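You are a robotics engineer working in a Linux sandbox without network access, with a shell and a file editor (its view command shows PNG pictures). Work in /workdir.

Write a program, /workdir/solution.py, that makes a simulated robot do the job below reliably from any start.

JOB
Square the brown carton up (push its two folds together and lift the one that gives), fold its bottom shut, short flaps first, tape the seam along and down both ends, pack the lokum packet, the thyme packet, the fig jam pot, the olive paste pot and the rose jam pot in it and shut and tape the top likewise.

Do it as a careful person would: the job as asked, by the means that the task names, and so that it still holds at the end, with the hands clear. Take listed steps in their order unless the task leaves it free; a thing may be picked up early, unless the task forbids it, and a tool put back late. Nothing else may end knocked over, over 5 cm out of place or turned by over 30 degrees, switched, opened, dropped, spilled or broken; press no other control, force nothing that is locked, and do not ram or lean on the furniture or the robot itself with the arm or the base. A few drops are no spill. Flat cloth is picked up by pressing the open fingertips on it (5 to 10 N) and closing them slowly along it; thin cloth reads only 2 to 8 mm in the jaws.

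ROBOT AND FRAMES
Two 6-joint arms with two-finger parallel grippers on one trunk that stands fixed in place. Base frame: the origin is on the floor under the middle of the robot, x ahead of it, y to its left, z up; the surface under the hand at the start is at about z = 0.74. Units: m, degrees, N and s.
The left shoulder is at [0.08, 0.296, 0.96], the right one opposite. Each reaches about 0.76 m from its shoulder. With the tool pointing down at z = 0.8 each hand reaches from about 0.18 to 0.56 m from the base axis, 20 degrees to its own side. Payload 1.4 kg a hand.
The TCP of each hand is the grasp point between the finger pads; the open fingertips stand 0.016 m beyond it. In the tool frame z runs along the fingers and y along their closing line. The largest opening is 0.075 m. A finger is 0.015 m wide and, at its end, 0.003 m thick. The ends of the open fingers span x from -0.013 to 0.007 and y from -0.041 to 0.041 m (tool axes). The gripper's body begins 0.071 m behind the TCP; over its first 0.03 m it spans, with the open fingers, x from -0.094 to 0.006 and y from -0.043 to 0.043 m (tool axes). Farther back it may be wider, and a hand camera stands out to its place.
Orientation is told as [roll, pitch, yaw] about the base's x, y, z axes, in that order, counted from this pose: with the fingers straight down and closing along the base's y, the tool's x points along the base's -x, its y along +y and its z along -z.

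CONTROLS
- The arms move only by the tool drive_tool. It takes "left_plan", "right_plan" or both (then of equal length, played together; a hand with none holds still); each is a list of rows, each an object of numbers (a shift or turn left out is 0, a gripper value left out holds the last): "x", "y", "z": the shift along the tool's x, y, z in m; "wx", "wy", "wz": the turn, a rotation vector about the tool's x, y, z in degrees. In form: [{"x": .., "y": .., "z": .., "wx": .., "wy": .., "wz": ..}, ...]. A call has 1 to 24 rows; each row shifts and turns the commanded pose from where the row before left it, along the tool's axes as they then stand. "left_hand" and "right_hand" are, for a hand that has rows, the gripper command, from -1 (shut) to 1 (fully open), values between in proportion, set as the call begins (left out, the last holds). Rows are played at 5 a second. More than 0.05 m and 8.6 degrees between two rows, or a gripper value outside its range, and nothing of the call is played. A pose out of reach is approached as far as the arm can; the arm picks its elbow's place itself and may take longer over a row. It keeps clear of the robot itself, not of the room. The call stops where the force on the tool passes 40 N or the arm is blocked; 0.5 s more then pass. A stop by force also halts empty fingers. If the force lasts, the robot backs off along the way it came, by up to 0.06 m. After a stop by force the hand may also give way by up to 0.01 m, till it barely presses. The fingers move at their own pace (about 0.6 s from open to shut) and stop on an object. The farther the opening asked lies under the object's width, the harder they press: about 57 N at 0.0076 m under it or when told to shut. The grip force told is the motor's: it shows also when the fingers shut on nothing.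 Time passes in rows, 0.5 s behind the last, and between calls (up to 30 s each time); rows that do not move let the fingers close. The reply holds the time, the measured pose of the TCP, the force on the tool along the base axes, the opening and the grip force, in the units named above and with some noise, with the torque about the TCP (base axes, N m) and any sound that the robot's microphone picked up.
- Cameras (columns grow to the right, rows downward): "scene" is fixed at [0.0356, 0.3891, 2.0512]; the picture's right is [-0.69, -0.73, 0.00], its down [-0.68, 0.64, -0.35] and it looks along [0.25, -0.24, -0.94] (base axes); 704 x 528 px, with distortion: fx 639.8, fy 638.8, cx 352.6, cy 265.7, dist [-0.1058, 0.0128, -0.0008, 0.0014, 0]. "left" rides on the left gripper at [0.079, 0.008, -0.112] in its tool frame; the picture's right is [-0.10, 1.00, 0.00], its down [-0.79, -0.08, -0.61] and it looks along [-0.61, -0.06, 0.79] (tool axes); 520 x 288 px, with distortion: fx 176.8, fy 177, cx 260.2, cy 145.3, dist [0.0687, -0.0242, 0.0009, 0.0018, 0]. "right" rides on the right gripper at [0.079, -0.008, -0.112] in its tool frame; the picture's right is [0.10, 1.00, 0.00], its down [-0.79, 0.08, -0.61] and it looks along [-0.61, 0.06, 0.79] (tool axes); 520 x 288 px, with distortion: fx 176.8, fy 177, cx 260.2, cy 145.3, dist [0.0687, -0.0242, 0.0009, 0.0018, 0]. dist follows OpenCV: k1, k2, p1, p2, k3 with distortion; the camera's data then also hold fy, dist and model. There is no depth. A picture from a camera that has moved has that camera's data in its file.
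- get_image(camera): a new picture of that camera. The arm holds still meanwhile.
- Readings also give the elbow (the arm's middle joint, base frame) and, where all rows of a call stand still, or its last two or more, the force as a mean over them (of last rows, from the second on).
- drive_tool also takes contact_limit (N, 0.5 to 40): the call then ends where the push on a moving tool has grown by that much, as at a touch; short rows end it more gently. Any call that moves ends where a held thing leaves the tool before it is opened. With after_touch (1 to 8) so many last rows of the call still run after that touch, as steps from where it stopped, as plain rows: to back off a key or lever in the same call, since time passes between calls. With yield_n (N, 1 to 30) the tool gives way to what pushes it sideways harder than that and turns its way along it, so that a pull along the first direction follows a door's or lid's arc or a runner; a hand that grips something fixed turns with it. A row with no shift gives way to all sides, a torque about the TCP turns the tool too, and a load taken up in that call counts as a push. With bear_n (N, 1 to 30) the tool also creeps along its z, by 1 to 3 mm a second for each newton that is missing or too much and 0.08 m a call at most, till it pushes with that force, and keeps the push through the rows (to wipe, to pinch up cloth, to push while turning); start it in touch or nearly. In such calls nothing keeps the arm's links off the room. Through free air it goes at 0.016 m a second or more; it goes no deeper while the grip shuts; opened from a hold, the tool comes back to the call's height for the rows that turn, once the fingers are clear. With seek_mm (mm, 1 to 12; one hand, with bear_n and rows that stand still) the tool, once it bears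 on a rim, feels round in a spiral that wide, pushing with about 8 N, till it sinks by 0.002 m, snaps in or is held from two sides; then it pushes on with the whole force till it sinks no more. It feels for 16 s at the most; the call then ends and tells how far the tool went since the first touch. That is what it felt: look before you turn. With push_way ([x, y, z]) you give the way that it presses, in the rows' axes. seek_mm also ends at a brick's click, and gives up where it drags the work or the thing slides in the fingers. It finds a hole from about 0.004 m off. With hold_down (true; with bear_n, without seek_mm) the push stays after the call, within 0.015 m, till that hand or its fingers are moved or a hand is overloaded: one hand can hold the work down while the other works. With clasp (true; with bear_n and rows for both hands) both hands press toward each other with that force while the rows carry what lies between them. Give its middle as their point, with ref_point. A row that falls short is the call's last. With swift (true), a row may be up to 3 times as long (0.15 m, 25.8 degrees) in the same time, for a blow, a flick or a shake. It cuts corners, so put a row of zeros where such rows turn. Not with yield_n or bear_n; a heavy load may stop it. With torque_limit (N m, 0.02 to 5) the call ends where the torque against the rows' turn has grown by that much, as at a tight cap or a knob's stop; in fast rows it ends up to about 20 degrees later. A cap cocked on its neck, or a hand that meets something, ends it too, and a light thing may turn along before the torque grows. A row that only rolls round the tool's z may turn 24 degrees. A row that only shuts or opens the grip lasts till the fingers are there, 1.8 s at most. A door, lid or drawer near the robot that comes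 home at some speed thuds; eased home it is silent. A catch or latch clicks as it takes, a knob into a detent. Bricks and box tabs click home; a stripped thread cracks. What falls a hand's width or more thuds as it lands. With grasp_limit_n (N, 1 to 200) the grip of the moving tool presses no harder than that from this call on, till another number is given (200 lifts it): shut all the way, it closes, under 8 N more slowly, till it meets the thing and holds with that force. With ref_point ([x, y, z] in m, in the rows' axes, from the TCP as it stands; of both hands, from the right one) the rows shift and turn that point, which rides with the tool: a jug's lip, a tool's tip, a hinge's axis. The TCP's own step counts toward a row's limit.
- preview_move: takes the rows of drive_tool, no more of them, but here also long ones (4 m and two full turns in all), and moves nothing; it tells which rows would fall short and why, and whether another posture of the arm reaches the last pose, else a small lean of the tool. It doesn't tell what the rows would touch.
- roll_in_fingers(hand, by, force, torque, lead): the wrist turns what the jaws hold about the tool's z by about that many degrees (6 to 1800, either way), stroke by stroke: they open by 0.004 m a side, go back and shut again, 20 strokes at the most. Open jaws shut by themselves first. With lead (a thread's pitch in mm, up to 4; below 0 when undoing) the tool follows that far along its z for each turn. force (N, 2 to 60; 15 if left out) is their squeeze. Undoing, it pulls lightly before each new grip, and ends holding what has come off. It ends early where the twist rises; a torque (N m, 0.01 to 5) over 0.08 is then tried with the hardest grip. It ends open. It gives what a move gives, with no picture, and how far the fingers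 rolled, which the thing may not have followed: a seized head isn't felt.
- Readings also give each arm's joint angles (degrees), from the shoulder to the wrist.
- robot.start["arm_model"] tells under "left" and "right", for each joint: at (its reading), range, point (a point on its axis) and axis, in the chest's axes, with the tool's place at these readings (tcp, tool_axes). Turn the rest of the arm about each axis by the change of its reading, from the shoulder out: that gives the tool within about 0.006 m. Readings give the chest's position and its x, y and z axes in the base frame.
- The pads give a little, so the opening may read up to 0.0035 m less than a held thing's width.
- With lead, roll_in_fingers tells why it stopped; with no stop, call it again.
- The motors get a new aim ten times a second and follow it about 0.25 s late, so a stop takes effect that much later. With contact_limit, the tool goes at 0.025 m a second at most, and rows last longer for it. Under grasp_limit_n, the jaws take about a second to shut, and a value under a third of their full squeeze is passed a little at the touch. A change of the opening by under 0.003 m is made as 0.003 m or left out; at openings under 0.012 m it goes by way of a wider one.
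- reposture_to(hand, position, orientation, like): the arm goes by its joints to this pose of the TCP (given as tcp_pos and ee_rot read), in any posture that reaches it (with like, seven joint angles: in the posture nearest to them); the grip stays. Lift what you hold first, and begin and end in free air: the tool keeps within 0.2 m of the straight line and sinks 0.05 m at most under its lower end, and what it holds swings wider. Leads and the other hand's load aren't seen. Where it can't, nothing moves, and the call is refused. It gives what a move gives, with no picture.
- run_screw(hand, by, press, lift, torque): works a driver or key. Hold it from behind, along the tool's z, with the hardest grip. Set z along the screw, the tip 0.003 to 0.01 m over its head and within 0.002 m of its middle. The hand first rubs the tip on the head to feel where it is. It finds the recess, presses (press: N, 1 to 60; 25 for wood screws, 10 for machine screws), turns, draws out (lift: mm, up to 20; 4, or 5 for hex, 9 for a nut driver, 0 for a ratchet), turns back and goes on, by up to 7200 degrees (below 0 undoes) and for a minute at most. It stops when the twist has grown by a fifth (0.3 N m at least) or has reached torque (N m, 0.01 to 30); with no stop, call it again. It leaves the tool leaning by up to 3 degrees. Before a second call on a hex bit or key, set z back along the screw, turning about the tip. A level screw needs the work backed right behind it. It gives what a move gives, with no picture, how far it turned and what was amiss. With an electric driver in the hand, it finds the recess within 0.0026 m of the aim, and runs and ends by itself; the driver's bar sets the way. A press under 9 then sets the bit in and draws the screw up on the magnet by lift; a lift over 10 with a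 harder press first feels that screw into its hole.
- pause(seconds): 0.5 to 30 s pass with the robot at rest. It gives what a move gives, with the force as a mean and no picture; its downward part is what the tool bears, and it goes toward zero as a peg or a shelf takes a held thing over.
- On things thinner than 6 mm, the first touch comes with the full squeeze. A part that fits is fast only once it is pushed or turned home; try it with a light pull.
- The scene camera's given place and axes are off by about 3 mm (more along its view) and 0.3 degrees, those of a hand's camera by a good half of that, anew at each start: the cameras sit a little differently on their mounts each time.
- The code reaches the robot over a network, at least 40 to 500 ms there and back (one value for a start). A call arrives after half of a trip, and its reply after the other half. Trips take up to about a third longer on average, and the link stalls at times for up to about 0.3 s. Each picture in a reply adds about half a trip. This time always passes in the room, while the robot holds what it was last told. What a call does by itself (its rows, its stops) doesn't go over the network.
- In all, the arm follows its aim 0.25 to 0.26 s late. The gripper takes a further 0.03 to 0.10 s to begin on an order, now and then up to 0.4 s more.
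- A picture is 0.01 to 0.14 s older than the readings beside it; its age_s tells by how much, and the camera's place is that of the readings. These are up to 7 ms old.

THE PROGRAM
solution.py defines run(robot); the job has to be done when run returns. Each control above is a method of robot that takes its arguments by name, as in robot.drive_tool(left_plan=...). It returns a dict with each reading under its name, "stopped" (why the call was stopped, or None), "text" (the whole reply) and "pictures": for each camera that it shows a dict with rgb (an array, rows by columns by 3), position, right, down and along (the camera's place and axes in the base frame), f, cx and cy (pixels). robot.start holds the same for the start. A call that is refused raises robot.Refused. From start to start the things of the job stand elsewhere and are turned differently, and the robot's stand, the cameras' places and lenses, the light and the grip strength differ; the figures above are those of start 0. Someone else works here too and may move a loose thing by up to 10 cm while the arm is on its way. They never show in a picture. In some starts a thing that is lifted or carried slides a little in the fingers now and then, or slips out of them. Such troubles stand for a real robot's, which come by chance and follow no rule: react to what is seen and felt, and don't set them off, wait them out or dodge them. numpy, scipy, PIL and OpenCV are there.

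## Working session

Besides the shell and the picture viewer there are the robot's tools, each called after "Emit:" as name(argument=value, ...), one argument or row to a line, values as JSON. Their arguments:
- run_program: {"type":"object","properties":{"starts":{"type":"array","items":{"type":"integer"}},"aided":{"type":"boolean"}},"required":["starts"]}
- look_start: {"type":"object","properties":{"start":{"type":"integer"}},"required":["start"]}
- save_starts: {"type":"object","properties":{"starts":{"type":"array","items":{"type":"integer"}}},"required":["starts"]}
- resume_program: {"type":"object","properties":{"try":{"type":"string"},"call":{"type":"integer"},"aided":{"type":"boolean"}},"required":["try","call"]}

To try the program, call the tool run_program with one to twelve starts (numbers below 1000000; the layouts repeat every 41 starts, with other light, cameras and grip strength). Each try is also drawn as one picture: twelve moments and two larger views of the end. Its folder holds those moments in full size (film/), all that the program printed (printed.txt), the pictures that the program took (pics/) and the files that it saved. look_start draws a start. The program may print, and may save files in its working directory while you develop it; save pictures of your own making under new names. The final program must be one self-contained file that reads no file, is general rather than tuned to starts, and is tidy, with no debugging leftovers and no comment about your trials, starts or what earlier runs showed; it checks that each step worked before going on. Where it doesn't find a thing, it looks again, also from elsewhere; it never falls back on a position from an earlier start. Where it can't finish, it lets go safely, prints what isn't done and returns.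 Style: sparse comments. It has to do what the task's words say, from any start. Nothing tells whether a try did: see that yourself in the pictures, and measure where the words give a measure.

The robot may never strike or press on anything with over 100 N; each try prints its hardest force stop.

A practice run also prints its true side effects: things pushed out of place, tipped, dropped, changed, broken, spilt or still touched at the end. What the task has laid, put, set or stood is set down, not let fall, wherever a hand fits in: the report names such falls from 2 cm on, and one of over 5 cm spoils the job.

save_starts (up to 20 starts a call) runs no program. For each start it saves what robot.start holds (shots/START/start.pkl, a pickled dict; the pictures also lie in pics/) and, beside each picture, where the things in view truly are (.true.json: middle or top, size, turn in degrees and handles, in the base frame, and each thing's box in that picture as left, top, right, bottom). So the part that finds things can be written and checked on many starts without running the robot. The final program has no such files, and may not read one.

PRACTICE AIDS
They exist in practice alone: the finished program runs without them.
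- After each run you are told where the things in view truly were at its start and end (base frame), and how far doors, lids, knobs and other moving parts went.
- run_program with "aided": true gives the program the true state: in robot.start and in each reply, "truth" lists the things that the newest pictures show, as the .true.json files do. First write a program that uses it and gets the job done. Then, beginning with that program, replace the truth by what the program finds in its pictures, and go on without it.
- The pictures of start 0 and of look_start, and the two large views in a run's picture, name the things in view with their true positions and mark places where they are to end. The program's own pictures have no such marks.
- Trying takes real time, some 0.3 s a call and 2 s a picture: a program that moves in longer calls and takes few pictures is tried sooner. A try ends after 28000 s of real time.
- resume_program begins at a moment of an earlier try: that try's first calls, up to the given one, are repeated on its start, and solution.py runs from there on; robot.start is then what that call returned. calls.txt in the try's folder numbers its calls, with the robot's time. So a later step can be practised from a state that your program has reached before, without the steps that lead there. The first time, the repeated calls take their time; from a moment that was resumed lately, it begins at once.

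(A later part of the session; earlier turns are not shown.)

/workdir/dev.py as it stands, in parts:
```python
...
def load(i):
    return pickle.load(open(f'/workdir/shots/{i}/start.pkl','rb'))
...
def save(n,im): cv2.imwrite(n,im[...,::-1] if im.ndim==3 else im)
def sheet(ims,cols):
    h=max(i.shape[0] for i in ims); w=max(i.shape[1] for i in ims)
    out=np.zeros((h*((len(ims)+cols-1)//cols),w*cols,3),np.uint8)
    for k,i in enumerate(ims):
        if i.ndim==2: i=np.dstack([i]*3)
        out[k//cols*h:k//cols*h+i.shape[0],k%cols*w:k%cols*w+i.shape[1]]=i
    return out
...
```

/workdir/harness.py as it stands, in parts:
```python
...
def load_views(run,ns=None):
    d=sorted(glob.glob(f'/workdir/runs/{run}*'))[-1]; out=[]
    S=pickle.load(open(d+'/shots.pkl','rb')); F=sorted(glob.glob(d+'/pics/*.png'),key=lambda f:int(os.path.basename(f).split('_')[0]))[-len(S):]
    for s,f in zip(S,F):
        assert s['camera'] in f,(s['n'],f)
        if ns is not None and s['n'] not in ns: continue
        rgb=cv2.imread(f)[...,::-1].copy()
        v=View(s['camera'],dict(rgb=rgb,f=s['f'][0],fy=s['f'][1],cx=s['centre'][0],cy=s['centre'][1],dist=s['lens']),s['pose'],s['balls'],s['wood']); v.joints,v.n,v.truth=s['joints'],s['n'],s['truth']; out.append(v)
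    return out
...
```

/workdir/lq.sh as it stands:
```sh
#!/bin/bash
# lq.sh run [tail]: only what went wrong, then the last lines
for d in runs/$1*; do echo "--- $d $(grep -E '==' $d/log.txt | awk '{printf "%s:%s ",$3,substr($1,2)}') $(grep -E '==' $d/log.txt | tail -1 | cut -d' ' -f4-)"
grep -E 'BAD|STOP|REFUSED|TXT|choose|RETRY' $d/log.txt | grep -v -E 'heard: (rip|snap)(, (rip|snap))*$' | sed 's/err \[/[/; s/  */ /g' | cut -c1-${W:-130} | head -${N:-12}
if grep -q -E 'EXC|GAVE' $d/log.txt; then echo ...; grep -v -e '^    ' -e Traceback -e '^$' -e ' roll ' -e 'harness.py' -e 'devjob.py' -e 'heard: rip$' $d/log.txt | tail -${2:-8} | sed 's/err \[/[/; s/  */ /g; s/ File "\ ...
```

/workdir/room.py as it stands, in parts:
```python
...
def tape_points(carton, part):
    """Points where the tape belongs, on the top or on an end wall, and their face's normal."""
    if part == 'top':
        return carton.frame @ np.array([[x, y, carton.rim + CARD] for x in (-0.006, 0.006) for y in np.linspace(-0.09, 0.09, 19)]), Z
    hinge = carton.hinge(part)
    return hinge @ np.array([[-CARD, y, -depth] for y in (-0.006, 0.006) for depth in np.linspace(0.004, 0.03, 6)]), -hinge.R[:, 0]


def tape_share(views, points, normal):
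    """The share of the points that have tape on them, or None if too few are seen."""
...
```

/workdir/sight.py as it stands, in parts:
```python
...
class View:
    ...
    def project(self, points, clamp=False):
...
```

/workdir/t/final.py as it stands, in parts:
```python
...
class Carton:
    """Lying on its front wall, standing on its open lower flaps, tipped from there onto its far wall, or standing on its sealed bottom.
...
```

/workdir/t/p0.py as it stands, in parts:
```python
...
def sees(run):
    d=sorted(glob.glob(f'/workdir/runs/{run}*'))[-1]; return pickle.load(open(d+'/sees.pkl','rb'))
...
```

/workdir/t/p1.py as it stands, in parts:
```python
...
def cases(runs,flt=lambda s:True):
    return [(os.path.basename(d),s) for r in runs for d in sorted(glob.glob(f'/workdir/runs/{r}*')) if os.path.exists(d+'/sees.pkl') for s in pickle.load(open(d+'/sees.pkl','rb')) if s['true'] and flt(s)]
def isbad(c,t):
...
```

Emit:
run_program(
  starts=[8,14,6,0,2],
  aided=true,
)

```text
start 8: the program ran to its end; ended at 1825 s after 1077 calls; force stops 0; side effects: none; picture: runs/075_start8/film.png
truly, at the start (base frame, m): brown carton middle [0.303, -0.123, 0.742], turned -87.0 degrees; lokum packet middle [0.338, 0.137, 0.759], turned 19.0 degrees; brown carton inside top [0.258, -0.125, 0.813], turned -87.0 degrees; thyme packet middle [0.452, 0.176, 0.761], turned 19.0 degrees; fig jam pot middle [0.285, 0.201, 0.765], turned 19.0 degrees; olive paste pot middle [0.36, 0.227, 0.765], turned 19.0 degrees; rose jam pot middle [0.436, 0.253, 0.765], turned 19.0 degrees; cream gift tray middle [0.387, 0.196, 0.746], turned 19.0 degrees; brown carton left wall middle [0.301, -0.093, 0.748], turned to 2.0 degrees (shut 90.0, open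 0.0); brown carton left top flap middle [0.383, -0.088, 0.748], turned to 0.0 degrees (shut 90.0, open 0.0); brown carton front top flap middle [0.389, -0.118, 0.742], turned to 0.0 degrees (shut 90.0, open 0.0); brown carton left bottom flap middle [0.219, -0.097, 0.748], turned to 0.0 degrees (shut 90.0, open 0.0); brown carton front bottom flap middle [0.216, -0.128, 0.742], turned to 0.0 degrees (shut 90.0, open 0.0); brown carton back wall middle [0.31, -0.262, 0.751], turned to 178.0 degrees (shut 90.0, open 0.0); brown carton back top flap middle [0.397, -0.257, 0.751], turned to 0.0 degrees (shut 90.0, open 0.0); brown carton back bottom flap middle [0.224, -0.267, 0.751], turned to 0.0 degrees (shut 90.0, open 0.0)
truly, at the end (base frame, m): brown carton middle [0.308, -0.117, 0.794], turned 114.0 degrees; brown carton right top flap middle [0.347, -0.024, 0.841], turned to 88.6 degrees (shut 90.0, open 0.0); brown carton right wall middle [0.331, 0.008, 0.793], turned to 87.6 degrees (shut 90.0, open 0.0); brown carton back top flap middle [0.412, -0.064, 0.865], turned to 53.0 degrees (shut 90.0, open 0.0); brown carton front top flap middle [0.325, -0.11, 0.875], turned to 29.7 degrees (shut 90.0, open 0.0); brown carton back wall middle [0.437, -0.053, 0.792], turned to 92.4 degrees (shut 90.0, open 0.0); brown carton left top flap middle [0.399, -0.146, 0.841], turned to 87.8 degrees (shut 90.0, open 0.0); brown carton left wall middle [0.415, -0.178, 0.793], turned to 87.6 degrees (shut 90.0, open 0.0); cream gift tray middle [0.366, 0.238, 0.746], turned 34.0 degrees; carton leaflet middle [0.62, -0.148, 0.873], turned -92.0 degrees
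truly, parts that move: brown carton left wall turns from 90 (shut) to 0 (open) degrees: 2 at the start, 2 to 117.7 on the way, 87.6 at the end; brown carton left top flap turns from 90 (shut) to 0 (open) degrees: 0 at the start, -69.6 to 129.3 on the way, 87.8 at the end; brown carton front top flap turns from 90 (shut) to 0 (open) degrees: 0 at the start, -3 to 52.6 on the way, 29.7 at the end; brown carton left bottom flap turns from 90 (shut) to 0 (open) degrees: 0 at the start, -0.1 to 148.4 on the way, 89.6 at the end; brown carton front bottom flap turns from 90 (shut) to 0 (open) degrees: 0 at the start, -3 to 90.3 on the way, 89.4 at the end; brown carton back wall turns from 90 (shut) to 0 (open) degrees: 178 at the start, 62.3 to 178 on the way, 92.4 at the end; brown carton back top flap turns from 90 (shut) to 0 (open) degrees: 0 at the start, -3.3 to 90.7 on the way, 53 at the end; brown carton back bottom flap turns from 90 (shut) to 0 (open) degrees: 0 at the start, -3.6 to 90.7 on the way, 89.9 at the end
EXC Trouble(Trouble('the front long flap does not bend'))

start 14: the program ran to its end; ended at 1880 s after 1086 calls; force stops 0; side effects: none; picture: runs/075_start14/film.png
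truly, at the start (base frame, m): brown carton middle [0.526, -0.293, 0.742], turned -82.0 degrees; lokum packet middle [0.568, -0.061, 0.759], turned 88.0 degrees; brown carton inside top [0.482, -0.299, 0.813], turned -82.0 degrees; thyme packet middle [0.571, 0.059, 0.761], turned 88.0 degrees; fig jam pot middle [0.489, -0.089, 0.765], turned 88.0 degrees; olive paste pot middle [0.491, -0.009, 0.765], turned 88.0 degrees; rose jam pot middle [0.494, 0.071, 0.765], turned 88.0 degrees; brown carton left bottom flap middle [0.44, -0.274, 0.748], turned to 0.0 degrees (shut 90.0, open 0.0); brown carton front bottom flap middle [0.44, -0.305, 0.742], turned to 0.0 degrees (shut 90.0, open 0.0); brown carton left wall middle [0.522, -0.263, 0.748], turned to 2.0 degrees (shut 90.0, open 0.0); brown carton back bottom flap middle [0.46, -0.443, 0.751], turned to 0.0 degrees (shut 90.0, open 0.0); brown carton left top flap middle [0.604, -0.252, 0.748], turned to 0.0 degrees (shut 90.0, open 0.0); brown carton back wall middle [0.545, -0.431, 0.751], turned to 178.0 degrees (shut 90.0, open 0.0); brown carton front top flap middle [0.612, -0.281, 0.742], turned to 0.0 degrees (shut 90.0, open 0.0); cream gift tray middle [0.53, 0.005, 0.746], turned 88.0 degrees
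truly, at the end (base frame, m): brown carton middle [0.368, -0.295, 0.792], turned 123.0 degrees; brown carton front top flap middle [0.398, -0.275, 0.843], turned to 90.2 degrees (shut 90.0, open 0.0); brown carton left top flap middle [0.463, -0.31, 0.839], turned to 90.0 degrees (shut 90.0, open 0.0); brown carton left wall middle [0.483, -0.339, 0.792], turned to 88.4 degrees (shut 90.0, open 0.0); brown carton right top flap middle [0.392, -0.198, 0.839], turned to 90.0 degrees (shut 90.0, open 0.0); brown carton back top flap middle [0.456, -0.233, 0.843], turned to 90.3 degrees (shut 90.0, open 0.0)
truly, parts that move: brown carton left bottom flap turns from 90 (shut) to 0 (open) degrees: 0 at the start, 0 to 145.3 on the way, 89.7 at the end; brown carton front bottom flap turns from 90 (shut) to 0 (open) degrees: 0 at the start, -2.6 to 90.3 on the way, 90 at the end; brown carton left wall turns from 90 (shut) to 0 (open) degrees: 2 at the start, 2 to 115.5 on the way, 88.4 at the end; brown carton back bottom flap turns from 90 (shut) to 0 (open) degrees: 0 at the start, -3.3 to 90.6 on the way, 90 at the end; brown carton left top flap turns from 90 (shut) to 0 (open) degrees: 0 at the start, -12.9 to 118.2 on the way, 90 at the end; brown carton back wall turns from 90 (shut) to 0 (open) degrees: 178 at the start, 64.5 to 178 on the way, 91.6 at the end; brown carton front top flap turns from 90 (shut) to 0 (open) degrees: 0 at the start, -2.6 to 90.3 on the way, 90.2 at the end; brown carton right bottom flap turns from 90 (shut) to 0 (open) degrees: -0 at the start, -0 to 136.9 on the way, 89.7 at the end
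/workdir/devjob.py:15: RuntimeWarning: invalid value encountered in arccos
  job.tilt=np.degrees(np.arccos(abs(s if abs(s)>.7 else R[2,2]))); job.high=c.pose.p[2]

start 6: the program ran to its end; ended at 2466 s after 1307 calls; force stops 0; side effects: none; picture: runs/075_start6/film.png
truly, at the start (base frame, m): lokum packet middle [0.533, 0.316, 0.759], turned -124.0 degrees; brown carton inside top [0.345, -0.166, 0.813], turned -87.0 degrees; thyme packet middle [0.467, 0.216, 0.761], turned -124.0 degrees; fig jam pot middle [0.615, 0.297, 0.765], turned -124.0 degrees; olive paste pot middle [0.571, 0.231, 0.765], turned -124.0 degrees; rose jam pot middle [0.526, 0.164, 0.765], turned -124.0 degrees; brown carton left bottom flap middle [0.306, -0.138, 0.748], turned to 0.0 degrees (shut 90.0, open 0.0); brown carton left wall middle [0.388, -0.134, 0.748], turned to 2.0 degrees (shut 90.0, open 0.0); brown carton front bottom flap middle [0.303, -0.168, 0.742], turned to 0.0 degrees (shut 90.0, open 0.0); brown carton left top flap middle [0.47, -0.129, 0.748], turned to 0.0 degrees (shut 90.0, open 0.0); brown carton front top flap middle [0.476, -0.159, 0.742], turned to 0.0 degrees (shut 90.0, open 0.0); brown carton back bottom flap middle [0.311, -0.308, 0.751], turned to 0.0 degrees (shut 90.0, open 0.0); brown carton back wall middle [0.397, -0.303, 0.751], turned to 178.0 degrees (shut 90.0, open 0.0); brown carton back top flap middle [0.483, -0.299, 0.751], turned to 0.0 degrees (shut 90.0, open 0.0); carton leaflet middle [0.655, -0.141, 0.873], turned -89.0 degrees; cream gift tray middle [0.531, 0.239, 0.746], turned -124.0 degrees
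truly, at the end (base frame, m): brown carton middle [0.377, -0.131, 0.792], turned 136.0 degrees; red tape gun middle [0.431, -0.558, 0.769], turned -12.0 degrees
truly, parts that move: brown carton left bottom flap turns from 90 (shut) to 0 (open) degrees: 0 at the start, -0.1 to 150.2 on the way, 89.7 at the end; brown carton left wall turns from 90 (shut) to 0 (open) degrees: 2 at the start, 2 to 115.9 on the way, 88.1 at the end; brown carton front bottom flap turns from 90 (shut) to 0 (open) degrees: 0 at the start, -3.6 to 90.3 on the way, 90 at the end; brown carton left top flap turns from 90 (shut) to 0 (open) degrees: 0 at the start, -67.7 to 125.5 on the way, 90 at the end; brown carton front top flap turns from 90 (shut) to 0 (open) degrees: 0 at the start, -3 to 90.3 on the way, 90.3 at the end; brown carton back bottom flap turns from 90 (shut) to 0 (open) degrees: 0 at the start, -2.5 to 90.5 on the way, 90 at the end; brown carton back wall turns from 90 (shut) to 0 (open) degrees: 178 at the start, 64.1 to 178 on the way, 91.9 at the end; brown carton back top flap turns from 90 (shut) to 0 (open) degrees: 0 at the start, -2 to 90.6 on the way, 90.3 at the end
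/workdir/devjob.py:15: RuntimeWarning: invalid value encountered in arccos
  job.tilt=np.degrees(np.arccos(abs(s if abs(s)>.7 else R[2,2]))); job.high=c.pose.p[2]

start 0: the program ran to its end; ended at 1930 s after 1163 calls; force stops 0; side effects: none; picture: runs/075_start0/film.png
truly, at the start (base frame, m): brown carton middle [0.411, -0.083, 0.742], turned -114.0 degrees; lokum packet middle [0.434, 0.233, 0.759], turned 68.0 degrees; brown carton inside top [0.37, -0.064, 0.813], turned -114.0 degrees; thyme packet middle [0.479, 0.344, 0.761], turned 68.0 degrees; fig jam pot middle [0.35, 0.235, 0.765], turned 68.0 degrees; olive paste pot middle [0.38, 0.309, 0.765], turned 68.0 degrees; rose jam pot middle [0.41, 0.383, 0.765], turned 68.0 degrees; brown carton left bottom flap middle [0.348, -0.022, 0.748], turned to 0.0 degrees (shut 90.0, open 0.0); brown carton front bottom flap middle [0.332, -0.047, 0.742], turned to 0.0 degrees (shut 90.0, open 0.0); brown carton back bottom flap middle [0.275, -0.175, 0.751], turned to 0.0 degrees (shut 90.0, open 0.0); brown carton left wall middle [0.423, -0.055, 0.748], turned to 2.0 degrees (shut 90.0, open 0.0); brown carton back wall middle [0.354, -0.21, 0.751], turned to 178.0 degrees (shut 90.0, open 0.0); cream gift tray middle [0.421, 0.308, 0.746], turned 68.0 degrees; brown carton left top flap middle [0.499, -0.089, 0.748], turned to 0.0 degrees (shut 90.0, open 0.0); brown carton front top flap middle [0.49, -0.118, 0.742], turned to 0.0 degrees (shut 90.0, open 0.0); brown carton back top flap middle [0.433, -0.246, 0.751], turned to 0.0 degrees (shut 90.0, open 0.0)
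truly, at the end (base frame, m): brown carton middle [0.366, -0.14, 0.792], turned 132.0 degrees; red tape gun middle [0.424, -0.457, 0.769], turned 19.0 degrees; cream gift tray middle [0.422, 0.307, 0.746], turned 67.0 degrees
truly, parts that move: brown carton left bottom flap turns from 90 (shut) to 0 (open) degrees: 0 at the start, 0 to 150.8 on the way, 89.7 at the end; brown carton front bottom flap turns from 90 (shut) to 0 (open) degrees: 0 at the start, -3.1 to 90.3 on the way, 90 at the end; brown carton back bottom flap turns from 90 (shut) to 0 (open) degrees: 0 at the start, -2.6 to 90.6 on the way, 89.9 at the end; brown carton left wall turns from 90 (shut) to 0 (open) degrees: 2 at the start, 2 to 116.9 on the way, 88.3 at the end; brown carton back wall turns from 90 (shut) to 0 (open) degrees: 178 at the start, 63.1 to 178 on the way, 91.7 at the end; brown carton left top flap turns from 90 (shut) to 0 (open) degrees: 0 at the start, -72.6 to 127.2 on the way, 90 at the end; brown carton front top flap turns from 90 (shut) to 0 (open) degrees: 0 at the start, -2.9 to 90.3 on the way, 90.3 at the end; brown carton back top flap turns from 90 (shut) to 0 (open) degrees: 0 at the start, -3.9 to 90.6 on the way, 90.3 at the end

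start 2: the program ran to its end; ended at 1613 s after 859 calls; force stops 0; side effects: w gifts was pushed out of place; picture: runs/075_start2/film.png
truly, at the start (base frame, m): brown carton middle [0.449, -0.208, 0.742], turned -71.0 degrees; lokum packet middle [0.652, 0.232, 0.759], turned -142.0 degrees; brown carton inside top [0.407, -0.222, 0.813], turned -71.0 degrees; thyme packet middle [0.557, 0.159, 0.761], turned -142.0 degrees; fig jam pot middle [0.724, 0.188, 0.765], turned -142.0 degrees; olive paste pot middle [0.66, 0.14, 0.765], turned -142.0 degrees; rose jam pot middle [0.597, 0.091, 0.765], turned -142.0 degrees; brown carton left bottom flap middle [0.361, -0.206, 0.748], turned to 0.0 degrees (shut 90.0, open 0.0); brown carton front bottom flap middle [0.367, -0.236, 0.742], turned to 0.0 degrees (shut 90.0, open 0.0); brown carton left wall middle [0.439, -0.18, 0.748], turned to 2.0 degrees (shut 90.0, open 0.0); brown carton left top flap middle [0.517, -0.153, 0.748], turned to 0.0 degrees (shut 90.0, open 0.0); brown carton back bottom flap middle [0.413, -0.368, 0.751], turned to 0.0 degrees (shut 90.0, open 0.0); brown carton front top flap middle [0.531, -0.18, 0.742], turned to 0.0 degrees (shut 90.0, open 0.0); brown carton back wall middle [0.494, -0.341, 0.751], turned to 178.0 degrees (shut 90.0, open 0.0); brown carton back top flap middle [0.576, -0.313, 0.751], turned to 0.0 degrees (shut 90.0, open 0.0)
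truly, at the end (base frame, m): brown carton middle [0.319, -0.099, 0.792], turned 131.0 degrees; lokum packet middle [0.466, 0.222, 0.759], turned -53.0 degrees; brown carton inside top [0.372, -0.052, 0.748], turned 131.0 degrees; thyme packet middle [0.531, 0.11, 0.765], turned -56.0 degrees; fig jam pot middle [0.51, 0.291, 0.765], turned -53.0 degrees; olive paste pot middle [0.558, 0.227, 0.765], turned -53.0 degrees; rose jam pot middle [0.606, 0.164, 0.765], turned -53.0 degrees; red tape gun middle [0.508, -0.575, 0.769], turned 31.0 degrees
truly, parts that move: brown carton left bottom flap turns from 90 (shut) to 0 (open) degrees: 0 at the start, -0.1 to 148 on the way, 89.9 at the end; brown carton front bottom flap turns from 90 (shut) to 0 (open) degrees: 0 at the start, -3 to 90.3 on the way, 90.2 at the end; brown carton left wall turns from 90 (shut) to 0 (open) degrees: 2 at the start, 2 to 115.6 on the way, 87.2 at the end; brown carton left top flap turns from 90 (shut) to 0 (open) degrees: 0 at the start, -68 to 0 on the way, -38.4 at the end; brown carton back bottom flap turns from 90 (shut) to 0 (open) degrees: 0 at the start, -3.4 to 90.6 on the way, 90.2 at the end; brown carton front top flap turns from 90 (shut) to 0 (open) degrees: 0 at the start, -2.2 to 3 on the way, -1.4 at the end; brown carton back wall turns from 90 (shut) to 0 (open) degrees: 178 at the start, 64.4 to 178 on the way, 92.8 at the end; brown carton back top flap turns from 90 (shut) to 0 (open) degrees: 0 at the start, -6.9 to 1.3 on the way, 1.3 at the end
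EXC Trouble(Trouble('the left hand cannot get there'))
```

```bash
cd /workdir; N=25 W=200 ./lq.sh 075 6; grep -h '==' runs/075_start6/log.txt
```

```text
--- runs/075_start0 0:59 1:79 2:164 3:221 4:290 5:488 6:535 7:734 8:763 9:847 10:1114 11:1163  t=1930 cpu=126 real=2877 rss=657
#397 RETRY the tape does not lie right tape:412 o(440 -89 58.4) 87 90,90,90,90 []
#580 STOP stopped in row 4 (left hand): the held thing left the tool; the commanded pose is now the measured one
#583 RETRY what the hand held has slipped out pack:564/pack_good:540/lift:94/move:49/move:354 s(361 -44 42.2) 93 -2,-41,1,-38 [('thyme packet', [498, 338, 761], 55.0, 0)]
#604 RETRY the thyme packet is not to be taken pack:564/pack_good:539 s(361 -44 42.2) 93 -2,-41,1,-38 []
#618 choose (np.float64(55.0), 20) [(35, 52, 2), (35, -4, 2), (33, 56, 2)] [ -6. 32. 96. 38. 105. 47.]
#621 RETRY the left hand cannot get there pack:564/pack_good:534/approach:100 s(361 -44 42.2) 93 -2,-41,1,-38 []
#860 STOP stopped in row 7 (right hand): the held thing left the tool; the commanded pose is now the measured one
#863 RETRY what the hand held has slipped out tape:403/take_gun:313/lift:94/move:49/move:354 s(417 -89 41.9) 92 45,88,53,88 [('red tape gun', [425, -477, 769], 40.0, 0)]
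#970 see tape s(418 -90 41.6) 92 90,90,90,90 [2, -1] [ 0. -0.] BAD s(420 -90 41.7) 91 43,88,41,88 
#973 RETRY the tape does not lie right tape:412 s(418 -90 41.4) 92 90,90,90,90 []
#993 STOP stopped in row 5 (right hand): the held thing left the tool; the commanded pose is now the measured one
#996 RETRY what the hand held has slipped out tape:403/take_gun:313/lift:94/move:49/move:354 s(418 -90 41.6) 92 90,90,90,90 [('red tape gun', [411, -511, 769], 34.0, 0)]
#1046 see hold_flaps s(418 -90 41.6) 92 90,90,90,90 [5, -2] [ 0. -0.] BAD s(422 -92 42.0) 91 92,93,104,112 
#1089 TXT right hand out of reach, approached as far as the arm can: row 2 (row 2: the arm would meet the other arm; short by 0.008 m and 3.0 degrees)
#1091 TXT right hand out of reach, approached as far as the arm can: row 6 (row 6: the arm would meet the other arm; short by 0.012 m and 1.0 degrees)
--- runs/075_start14 0:60 1:79 2:197 3:253 4:325 5:522 6:581 7:726 8:751 9:819 10:904 11:1086  t=1880 cpu=102 real=2630 rss=652
#432 RETRY the tape does not lie right tape:412 o(427 -91 56.1) 87 90,90,90,90 []
#605 TXT right hand out of reach, approached as far as the arm can: row 2 (row 2: the arm would meet the other arm; short by 0.003 m and 0.0 degrees)
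#964 STOP stopped in row 3 (left hand): the held thing left the tool; the commanded pose is now the measured one
#976 STOP stopped in row 3 (left hand): the held thing left the tool; the commanded pose is now the measured one
#1003 STOP stopped in row 2 (left hand): the held thing left the tool; the commanded pose is now the measured one
#1010 RETRY the tray does not get to its place put_back:597/slide_tray:167/slide:134 s(420 -228 33.9) 92 90,90,90,90 []
#1058 STOP stopped in row 1 (left hand): the held thing left the tool; the commanded pose is now the measured one
--- runs/075_start2 0:60 1:84 2:200 3:256 4:325 5:715 6:760  t=1421 cpu=82 real=2056 rss=641
#81 TXT left hand out of reach, approached as far as the arm can: row 1 (row 1: the arm can't take that pose from this posture; short by 0.0 m and 3.0 degrees)
#427 RETRY the tape does not lie right tape:412 - []
#453 see hold_flaps o(445 -102 58.7) 87 90,90,90,90 [-6, 3] [-0. 2.] BAD o(439 -99 58.3) 89 101,121,58,101 
#513 see tape o(456 -113 62.1) 87 90,90,90,90 [-8, 2] [0. 0.] BAD o(449 -112 62.2) 88 96,121,55,102 
#522 RETRY the tape does not lie right tape:412 o(456 -113 61.7) 87 90,90,90,90 []
#536 see nudge o(456 -113 61.8) 87 90,90,90,90 [-7, 1] [-0. 1.] BAD o(450 -112 61.8) 88 128,125,55,121 
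#543 see nudge o(424 -85 54.9) 87 90,90,90,90 [-8, 0] [-0. 1.] BAD o(416 -84 54.5) 88 126,124,55,121 
#555 see hold_flaps o(424 -85 54.9) 87 90,90,90,90 [-6, 2] [-1. 1.] BAD o(419 -83 54.1) 89 128,123,57,124 
#624 RETRY the tape does not lie right tape:412 o(435 -95 58.0) 87 90,90,90,90 []
#648 see hold_flaps o(435 -95 58.1) 87 90,90,90,90 [-5, 3] [-1. 2.] BAD o(430 -93 57.2) 89 118,119,57,116 
#718 see tip_over o(450 -109 61.7) 87 90,90,90,90 [-9, 1] [-0. -0.] BAD o(440 -108 61.4) 87 127,119,54,116 
#721 see tip_over o(450 -109 61.7) 87 90,90,90,90 [-6, 2] [0. 1.] BAD o(443 -107 62.1) 88 129,119,56,116 
#816 RETRY the thyme packet does not get to the floor of the carton pack:564/pack_good:551 s(370 -49 41.3) 93 -1,-38,1,-38 [('thyme packet', [531, 110, 765], -56.0, 12)]
#828 choose (np.float64(0.0), 25) [(34, -14, 4), (34, -18, 18), (32, -17, 2)] [ 48. 34. 95. 34. 108. 45.]
#831 RETRY the left hand cannot get there pack:564/pack_good:534/approach:100 - []
#842 choose (np.float64(0.0), 25) [(34, -15, 4), (34, -18, 18), (32, -18, 2)] [ 48. 34. 95. 34. 108. 45.]
#845 RETRY the left hand cannot get there pack:564/pack_good:534/approach:100 - []
#856 choose (np.float64(0.0), 25) [(34, -14, 4), (34, -18, 18), (32, -17, 2)] [ 48. 34. 95. 34. 108. 45.]
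#859 RETRY the left hand cannot get there pack:564/pack_good:534/approach:100 - []
...
#845 RETRY the left hand cannot get there pack:564/pack_good:534/approach:100 - []
#855 recovered s(365 -47 41.6) 93 -4,-38,4,-36 true s(370 -49 41.3) 93 -1,-38,1,-37
#856 choose (np.float64(0.0), 25) [(34, -14, 4), (34, -18, 18), (32, -17, 2)] [ 48. 34. 95. 34. 108. 45.]
#859 RETRY the left hand cannot get there pack:564/pack_good:534/approach:100 - []
 steps.py 637, in do
core.Trouble: the left hand cannot get there
--- runs/075_start6 0:60 1:82 2:137 3:194 4:265 5:553 6:601 7:740 8:769 9:854 10:1259 11:1307  t=2465 cpu=117 real=3862 rss=639
#268 loc tape (432 -558 -12.0) err (-22 10 1.0) BAD 
#370 RETRY the tape does not lie right tape:412 o(438 -88 56.6) 87 90,90,90,90 []
#462 RETRY the tape does not lie right tape:412 o(439 -96 59.0) 87 90,90,90,90 []
#557 see tip_over o(448 -103 61.4) 87 90,90,90,90 [-2, 1] [-5. 4.] BAD o(446 -102 56.9) 91 90,90,90,90 
#908 TXT right hand out of reach, approached as far as the arm can: row 2 (row 2: the arm would meet the other arm; short by 0.004 m and 0.0 degrees)
#909 TXT right hand out of reach, approached as far as the arm can: row 1 (row 1: the arm would meet the other arm; short by 0.01 m and 3.0 degrees)
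#910 TXT right hand out of reach, approached as far as the arm can: row 1 (row 1: the arm would meet the other arm; short by 0.016 m and 3.0 degrees)
#911 TXT right hand out of reach, approached as far as the arm can: row 1 (row 1: the arm would meet the other arm; short by 0.021 m and 4.0 degrees)
#912 TXT right hand out of reach, approached as far as the arm can: row 1 (row 1: the arm would meet the other arm; short by 0.027 m and 5.0 degrees)
#913 TXT right hand out of reach, approached as far as the arm can: row 1 (row 1: the arm would meet the robot's body; short by 0.021 m and 3.0 degrees)
#914 TXT right hand out of reach, approached as far as the arm can: row 1 (row 1: the arm would meet the robot's body; short by 0.027 m and 3.0 degrees)
#915 TXT right hand out of reach, approached as far as the arm can: row 1 (row 1: the arm would meet the robot's body; short by 0.031 m and 8.0 degrees)
#916 TXT right hand out of reach, approached as far as the arm can: row 1 (row 1: the arm would meet the robot's body; short by 0.032 m and 8.0 degrees)
#917 TXT right hand out of reach, approached as far as the arm can: row 1 (row 1: the arm would meet the robot's body; short by 0.033 m and 8.0 degrees)
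#918 TXT right hand out of reach, approached as far as the arm can: row 1 (row 1: the arm would meet the robot's body; short by 0.033 m and 8.0 degrees)
#919 TXT right hand out of reach, approached as far as the arm can: row 1 (row 1: the arm would meet the robot's body; short by 0.034 m and 8.0 degrees)
#922 TXT right hand out of reach, approached as far as the arm can: row 1 (row 1: the arm would meet the robot's body; short by 0.038 m and 7.0 degrees)
#923 TXT right hand out of reach, approached as far as the arm can: row 1 (row 1: the arm would meet the robot's body; short by 0.045 m and 7.0 degrees)
#925 TXT right hand out of reach, approached as far as the arm can: row 1 (row 1: the arm would meet the robot's body; short by 0.049 m and 7.0 degrees)
#936 TXT right hand out of reach, approached as far as the arm can: row 1 (row 1: the arm can't take that pose from this posture; short by 0.0 m and 4.0 degrees)
#940 see tape s(282 228 61.7) 92 53,88,53,88 [2, -6] [0. 4.] BAD s(284 223 61.9) 95 29,90,52,90 
#943 RETRY the tape does not lie right tape:412 s(282 228 61.8) 92 53,88,53,88 []
#1024 TXT right hand out of reach, approached as far as the arm can: row 1 (row 1: the arm would meet the other arm; short by 0.007 m and 2.0 degrees)
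#1029 TXT right hand out of reach, approached as far as the arm can: row 4 (row 4: the arm would meet the other arm; short by 0.008 m and 2.0 degrees)
#1030 TXT right hand out of reach, approached as far as the arm can: row 1 (row 1: the arm would meet the other arm; short by 0.016 m and 4.0 degrees)
--- runs/075_start8 0:65 1:83 2:147 3:204 4:274 5:480 6:553 7:688 8:716  t=1113 cpu=69 real=1649 rss=632
#108 TXT left hand out of reach, approached as far as the arm can: row 7 (row 7: the arm would meet the robot's body; short by 0.008 m and 1.0 degrees)
#346 TXT the left upper arm leant on something, up to 8 N
#347 TXT the left upper arm leant on something, up to 7 N
#354 TXT right hand out of reach, approached as far as the arm can: row 5 (row 5: the arm would meet the other arm; short by 0.008 m and 2.0 degrees)
#355 TXT right hand out of reach, approached as far as the arm can: row 1 (row 1: the arm would meet the other arm; short by 0.015 m and 5.0 degrees)
#384 RETRY the tape does not lie right tape:412 o(398 -76 48.1) 87 90,90,90,90 []
#454 TXT right hand out of reach, approached as far as the arm can: row 5 (row 5: the arm would meet the other arm; short by 0.01 m and 3.0 degrees)
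#455 TXT right hand out of reach, approached as far as the arm can: row 1 (row 1: the arm would meet the other arm; short by 0.017 m and 5.0 degrees)
#831 RETRY the front long flap does not bend fold_longs:287/bend_long:233 s(373 -80 27.9) 92 29,87,53,88 []
#913 RETRY the front long flap does not bend fold_longs:287/bend_long:233 s(372 -86 24.8) 92 29,88,53,88 []
#995 RETRY the front long flap does not bend fold_longs:287/bend_long:233 s(370 -87 24.3) 92 30,88,53,89 []
#1077 RETRY the front long flap does not bend fold_longs:287/bend_long:233 s(373 -85 24.2) 92 30,88,53,89 []
...
#1064 see bend_long s(375 -81 27.4) 92 30,88,53,89 [-2, -1] [0. 0.] 
#1068 note crease front s(398 -89 28.6) 92 52,88,54,89 24
#1074 see bend_long s(373 -85 24.2) 92 30,88,53,89 [-1, -1] [0. 0.] 
#1077 RETRY the front long flap does not bend fold_longs:287/bend_long:233 s(373 -85 24.2) 92 30,88,53,89 []
 steps.py 637, in do
core.Trouble: the front long flap does not bend
#60 == 0 t=137 cpu=19 real=151 rss=485
#82 == 1 t=170 cpu=20 real=198 rss=525
#137 == 2 t=277 cpu=25 real=328 rss=625
#194 == 3 t=401 cpu=32 real=535 rss=626
#265 == 4 t=548 cpu=39 real=723 rss=634
#553 == 5 t=1079 cpu=52 real=1684 rss=635
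#601 == 6 t=1150 cpu=59 real=1776 rss=635
#740 == 7 t=1406 cpu=70 real=2064 rss=636
#769 == 8 t=1457 cpu=74 real=2141 rss=636
#854 == 9 t=1642 cpu=84 real=2441 rss=637
#1259 == 10 t=2389 cpu=114 real=3781 rss=638
#1307 == 11 t=2465 cpu=117 real=3862 rss=639
```

```bash
cd /workdir && for s in 0 14 2 6 8; do echo "-- $s"; grep -h -E "note tape" runs/075_start$s/log.txt | sed 's/np.float64//g' | cut -c1-150; done; grep -n -A32 "def tape_points" room.py; cat pn.py
```

```text
-- 0
#394 note tape {'top': (1.0), 'near': (0.0), 'far': (1.0)}
#488 note tape {'top': (1.0), 'near': (1.0), 'far': (0.8333333333333334)}
#1114 note tape {'top': (1.0), 'near': (1.0), 'far': (1.0)}
-- 14
#429 note tape {'top': (1.0), 'near': (0.5833333333333334), 'far': (1.0)}
#522 note tape {'top': (1.0), 'near': (1.0), 'far': (1.0)}
#904 note tape {'top': (1.0), 'near': (1.0), 'far': (1.0)}
-- 2
#519 note tape {'top': (1.0), 'near': (0.0), 'far': (1.0)}
#621 note tape {'top': (1.0), 'near': (0.4166666666666667), 'far': (1.0)}
#715 note tape {'top': (1.0), 'near': (1.0), 'far': (1.0)}
-- 6
#367 note tape {'top': (1.0), 'near': (0.0), 'far': (1.0)}
#459 note tape {'top': (1.0), 'near': (1.0), 'far': (0.6666666666666666)}
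#553 note tape {'top': (1.0), 'near': (1.0), 'far': (0.9166666666666666)}
#1142 note tape {'top': (1.0), 'near': (1.0), 'far': (0.75)}
#1259 note tape {'top': (1.0), 'near': (1.0), 'far': (1.0)}
-- 8
#381 note tape {'top': (1.0), 'near': (1.0), 'far': (0.25)}
#480 note tape {'top': (1.0), 'near': (1.0), 'far': (1.0)}
157:def tape_points(carton, part):
158-    """Points where the tape belongs, on the top or on an end wall, and their face's normal."""
159-    if part == 'top':
160-        return carton.frame @ np.array([[x, y, carton.rim + CARD] for x in (-0.006, 0.006) for y in np.linspace(-0.09, 0.09, 19)]), Z
161-    hinge = carton.hinge(part)
162-    return hinge @ np.array([[-CARD, y, -depth] for y in (-0.006, 0.006) for depth in np.linspace(0.004, 0.03, 6)]), -hinge.R[:, 0]
163-
164-
165-def tape_share(views, points, normal):
166-    """The share of the points that have tape on them, or None if too few are seen."""
167-    votes = seen = np.zeros(len(points))
168-    for view in views:
169-        way, uv = view.pose.p - points, view.project(points)[None]
170-        facing = way @ normal / np.linalg.norm(way, axis=1)
171-        weight = np.where(facing > 0.25, facing, 0)
172-        votes, seen = votes + weight * lookup(view.vote('orange'), uv)[0], seen + weight * lookup(view.free, uv)[0]
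173-    return np.mean(votes[seen > 0.2] > 0) if np.mean(seen > 0.2) > 0.8 else None
# pn.py run cols width n1 n2:crop ... : pictures by CALL number
import sys,glob,os,pickle,cv2,numpy as np
sys.path.insert(0,'/workdir'); import harness
from dev import save,sheet
d=sorted(glob.glob(f'/workdir/runs/{sys.argv[1]}*'))[-1]; S=pickle.load(open(d+'/shots.pkl','rb')); F=sorted(glob.glob(d+'/pics/*.png'),key=lambda f:int(os.path.basename(f).split('_')[0]))[-len(S):]
ims=[]
for a in sys.argv[4:]:
    n,_,c=a.partition(':')
    if n[0]=='f': f=sorted(glob.glob(f'{d}/film/{n[1:]}*.png'))[0]; cam='scene'
    else: k=min(range(len(S)),key=lambda k:abs(S[k]['n']-int(n))); f=F[k]; cam=S[k]['camera']; n=str(S[k]['n'])+cam[0]
    im=cv2.imread(f)[...,::-1]
    if cam!='scene': im=im[::-1,::-1]
    if c=='c': c='330,130,570,330' if cam=='scene' else '100,60,420,288'
    if c: x0,y0,x1,y1=map(int,c.split(',')); im=im[y0:y1,x0:x1]
    k=float(sys.argv[3])/im.shape[1]; im=cv2.resize(np.ascontiguousarray(im),None,fx=k,fy=k,interpolation=cv2.INTER_CUBIC if k>1 else cv2.INTER_AREA)
    im=(255*(im/255.)**.75).astype(np.uint8); cv2.putText(im,n,(4,14),0,.5,(0,255,255),1); ims.append(im)
save('/workdir/v/a.png',sheet(ims,int(sys.argv[2])))
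```

```bash
cd /workdir && cat > t/r1.py <<'E'
# r1.py run:n ... : tape check views with the points drawn
import sys; sys.path.insert(0,'/workdir')
from devjob import *
from dev import save,sheet
ims=[]
for a in sys.argv[1:]:
    run,n=a.split(':'); n=int(n); d=sorted(glob.glob(f'runs/{run}*'))[-1]
    see=[s for s in pickle.load(open(d+'/sees.pkl','rb')) if s['ns'][-1]<=n and s['true']][-1]; c=Carton(*see['true'])
    vs=[v for v in load_views(run,range(n-9,n+1)) if v.camera!='scene'][-2:]
    for v in vs:
        im=v.rgb.copy(); K=4; part='near' if v.camera=='left' else 'far'
        P,N=tape_points(c,part); uv=v.project(P); m=uv.mean(0).astype(int); x0,y0=np.clip(m-45,0,[430,198])
        im=cv2.resize(im[y0:y0+90,x0:x0+90],None,fx=K,fy=K,interpolation=cv2.INTER_CUBIC)
        for u in uv: cv2.circle(im,tuple(((u-[x0,y0]+.5)*K).astype(int).tolist()),1,(0,0,255),-1)
        im=np.ascontiguousarray(im[::-1,::-1]); cv2.putText(im,f'{run[-3:]} {v.n}{v.camera[0]} {tape_share([v],P,N)}'[:18],(4,14),0,.5,(0,255,255),1); ims.append(im)
save('/workdir/v/a.png',sheet(ims,4))
E
grep -n "class View" -A28 sight.py | head -50; python t/r1.py 075_start0:394 075_start0:488 075_start14:429 075_start2:519 075_start6:367 075_start8:381
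```

```text
50:class View:
51-    """A picture with its camera's true pose; `free` is 0 where the robot hides the room."""
52-
53-    def __init__(self, camera, picture, pose, balls, wood):
54-        self.camera, self.pose, self.rgb, self.wood = camera, pose, picture['rgb'], wood
55-        self.f = V(picture['f'], picture.get('fy', picture['f']))
56-        self.centre = V(picture['cx'], picture['cy'])
57-        self.lens = np.array(picture.get('dist', np.zeros(5)), float)
58-        self.matrix = np.array([[self.f[0], 0, self.centre[0]], [0, self.f[1], self.centre[1]], [0, 0, 1]])
59-        self.tone = tones(cv2.GaussianBlur(self.rgb.astype(np.float32), (0, 0), 0.7))
60-        robot = np.zeros(self.rgb.shape[:2], np.uint8)
61-        for ball in balls:
62-            ray = ball[:3] - pose.p
63-            if np.linalg.norm(ray) > 1.5 * ball[3] + 0.012 and ray @ pose.R[:, 2] > 0.02:
64-                across = axes(ray, x=V(0.36, 0.48, 0.8))[:, :2] * (1.15 * ball[3] + 0.006 + 0.012 * np.linalg.norm(ray))
65-                rim = self.project(ball[:3] + np.array([across @ V(cosd(a), sind(a)) for a in range(0, 360, 30)]), True)
66-                cv2.fillConvexPoly(robot, np.int32(rim), 1)
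67-        grey = ndi.binary_opening(cv2.GaussianBlur(self.tone[..., 1], (0, 0), 1) < 0.3) | (self.tone[..., 0] < 2.6)
68-        self.free = np.float32(~ndi.binary_dilation((robot > 0) & grey, iterations=3))
69-        self.free[[0, 1, -2, -1]] = self.free[:, [0, 1, -2, -1]] = 0
70-        self.kept = {}
71-
72-    def project(self, points, clamp=False):
73-        local = (points - self.pose.p) @ self.pose.R
74-        xy = local[..., :2] / np.maximum(local[..., 2:], 1e-3)
75-        r2 = (xy ** 2).sum(-1, keepdims=True)
76-        k1, k2, p1, p2, k3 = self.lens
77-        near = np.minimum(r2, 3.0)
78-        bent = xy * (1 + near * (k1 + near * (k2 + near * k3)))
```

View /workdir/v/a.png

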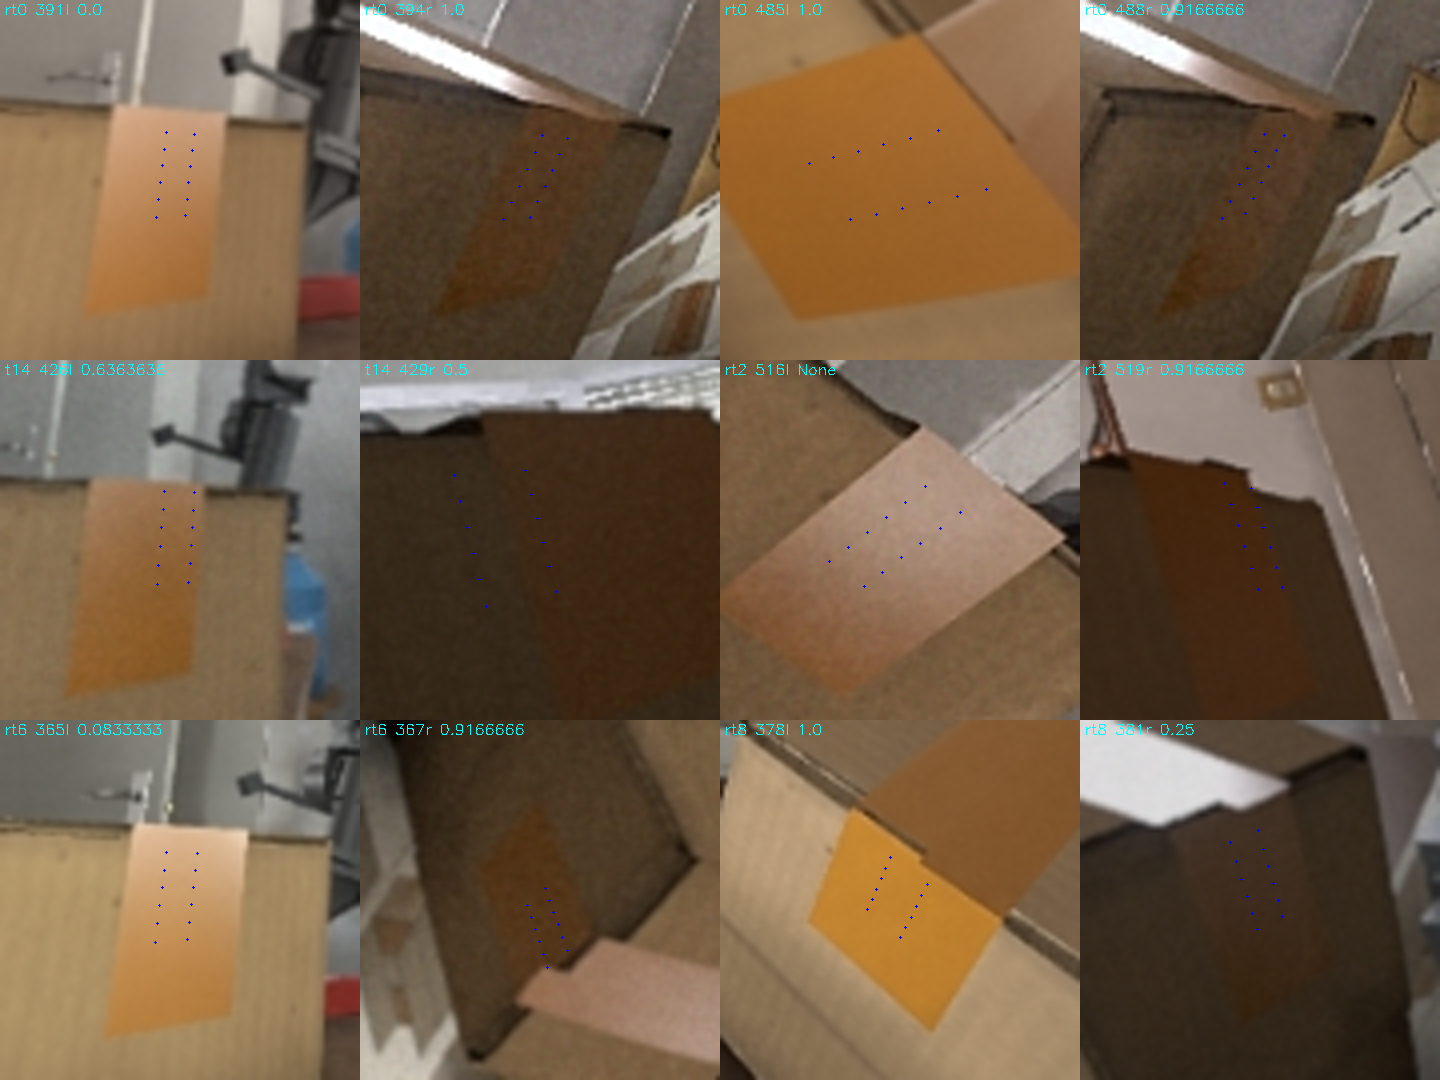

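```bash
cd /workdir && sed -n 1,49p sight.py; sed -n 78,125p sight.py
```

```text
from plan import *

# ---------------------------------------------------------------- pictures

CORNERS = np.array([[a, b, c] for a in (-1, 1) for b in (-1, 1) for c in (-1, 1)], float)


def tones(rgb):
    """Brightness, redness and yellowness."""
    r, g, b = np.moveaxis(np.log(rgb + np.float32(3)), -1, 0)
    return np.stack([(r + g + b) / 3, r - b, g - (r + b) / 2], -1)


def over(x, level, soft):
    return np.clip(0.5 + (x - level) / (2 * soft), 0, 1)


def under(x, level, soft):
    return 1 - over(x, level, soft)


def card_colour(light, red, yellow):
    doubt = np.maximum(over(red, 0.4, 0.1), under(light, -1.1, 0.2))
    return 0.5 * doubt + (1 - doubt) * over(red, -0.2, 0.06) * over(yellow, 0.035, 0.025) * under(yellow, 0.22, 0.04)


# Each takes brightness, redness and yellowness, counted from those of the table.
COLOURS = {
    'card': card_colour,
    'wood': lambda light, red, yellow: over(red, -0.3, 0.06) * under(red, 0.22, 0.06) * under(abs(yellow), 0.04, 0.02),
    'pale': lambda light, red, yellow: over(light, 0.3, 0.15) * under(red, -0.2, 0.06) * under(abs(yellow - 0.04), 0.08, 0.03),
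    'white': lambda light, red, yellow: over(light, 0.66, 0.12) * under(red, -0.35, 0.05) * under(abs(yellow - 0.015), 0.04, 0.02),
    'purple': lambda light, red, yellow: under(yellow, -0.22, 0.12) * under(red, -0.25, 0.15),
    'yellow': lambda light, red, yellow: over(yellow - 0.3 * red, 0.15, 0.04) * over(red, 0.1, 0.2),
    'green': lambda light, red, yellow: over(yellow, 0.17, 0.08) * under(red - yellow, -0.5, 0.1),
    'amber': lambda light, red, yellow: over(yellow, 0.11, 0.04) * under(yellow - 0.3 * red, 0.15, 0.03) * over(red, 0.02, 0.1),
    'warm': lambda light, red, yellow: over(red, 0.19, 0.08),
    'red': lambda light, red, yellow: under(yellow, -0.18, 0.1) * over(red, 0.1, 0.15),
    'orange': lambda light, red, yellow: over(red, 0.25, 0.1) * over(yellow, -0.12, 0.1),
}
LABELLED = ('purple', 'yellow', 'green')


def lookup(image, uv, outside=0):
    flat = np.float32(uv).reshape(-1, uv.shape[-2], 2)
    out = cv2.remap(image, flat, None, cv2.INTER_LINEAR, borderValue=[outside] * 4)
    return out.reshape(uv.shape[:-1] + image.shape[2:])


        bent = xy * (1 + near * (k1 + near * (k2 + near * k3)))
        bent = bent + (r2 < 3) * (2 * xy * (xy @ V(p2, p1))[..., None] + near * V(p2, p1))
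        uv = np.clip(bent * self.f + self.centre, -4000, 4000)
        return uv if clamp else np.where(local[..., 2:] > 0.02, uv, -99)

    def rays(self, uv):
        flat = cv2.undistortPointsIter(np.float64(uv).reshape(-1, 1, 2), self.matrix, self.lens, None, None, (3, 30, 1e-9))
        local = np.column_stack([flat.reshape(-1, 2), np.ones(len(flat))])
        return local / np.linalg.norm(local, axis=1, keepdims=True)

    def vote(self, kind):
        """From -1 to 1: whether each pixel has the colour of that kind of thing."""
        if kind not in self.kept:
            tone = self.tone - self.wood[self.camera]
            if kind in ('card', 'wood'):
                tone[..., 2] = cv2.GaussianBlur(tone[..., 2], (0, 0), 1.2)
            vote = np.float32(COLOURS[kind](*np.moveaxis(tone, -1, 0)) * 2 - 1) * self.free
            if kind in LABELLED:
                for blob in cv2.findContours(np.uint8(vote > 0.3), cv2.RETR_EXTERNAL, cv2.CHAIN_APPROX_SIMPLE)[0]:
                    if len(blob) > 6:
                        cv2.fillConvexPoly(vote, cv2.convexHull(blob), 1)
            self.kept[kind] = vote
        return self.kept[kind]

    def slopes(self):
        if 'slopes' not in self.kept:
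            grain = V(0.02, 0.025, 0.02) + V(0.3, 0.6, 0.6) * np.exp(-self.tone[..., :1])
            self.kept['slopes'] = [np.float32(cv2.Sobel(self.tone, -1, *d, scale=1 / 8) / grain) for d in ((1, 0), (0, 1))]
        return self.kept['slopes']

    def contrast(self, uv, normal, offsets):
        """How strong an edge of that normal is, at each offset from each place: 0 to 1."""
        along = normal[:, ::-1] * V(-1, 1)
        grid = (uv[:, None, None] + offsets[:, None, None] * normal[:, None, None]
                + np.linspace(-3.5, 3.5, 5)[:, None] * along[:, None, None]).reshape(len(uv), -1, 2)
        across, down = (lookup(s, grid).reshape(len(uv), -1, 5, 3).mean(2) for s in self.slopes())
        power = ((across * normal[:, :1, None] + down * normal[:, 1:, None]) ** 2).sum(-1)
        aside = ((across * along[:, :1, None] + down * along[:, 1:, None]) ** 2).sum(-1)
        free = lookup(self.free, uv[:, None] + offsets[:, None] * normal[:, None])
        return np.sqrt(power) * free * power / (power + 3 * aside + 1e-6)


# ---------------------------------------------------------------- fitting models of boxes to edges

class Boxes:
    def __init__(self, boxes):
        boxes = list(boxes)
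        self.p = np.array([pose.p for pose, _ in boxes])
```

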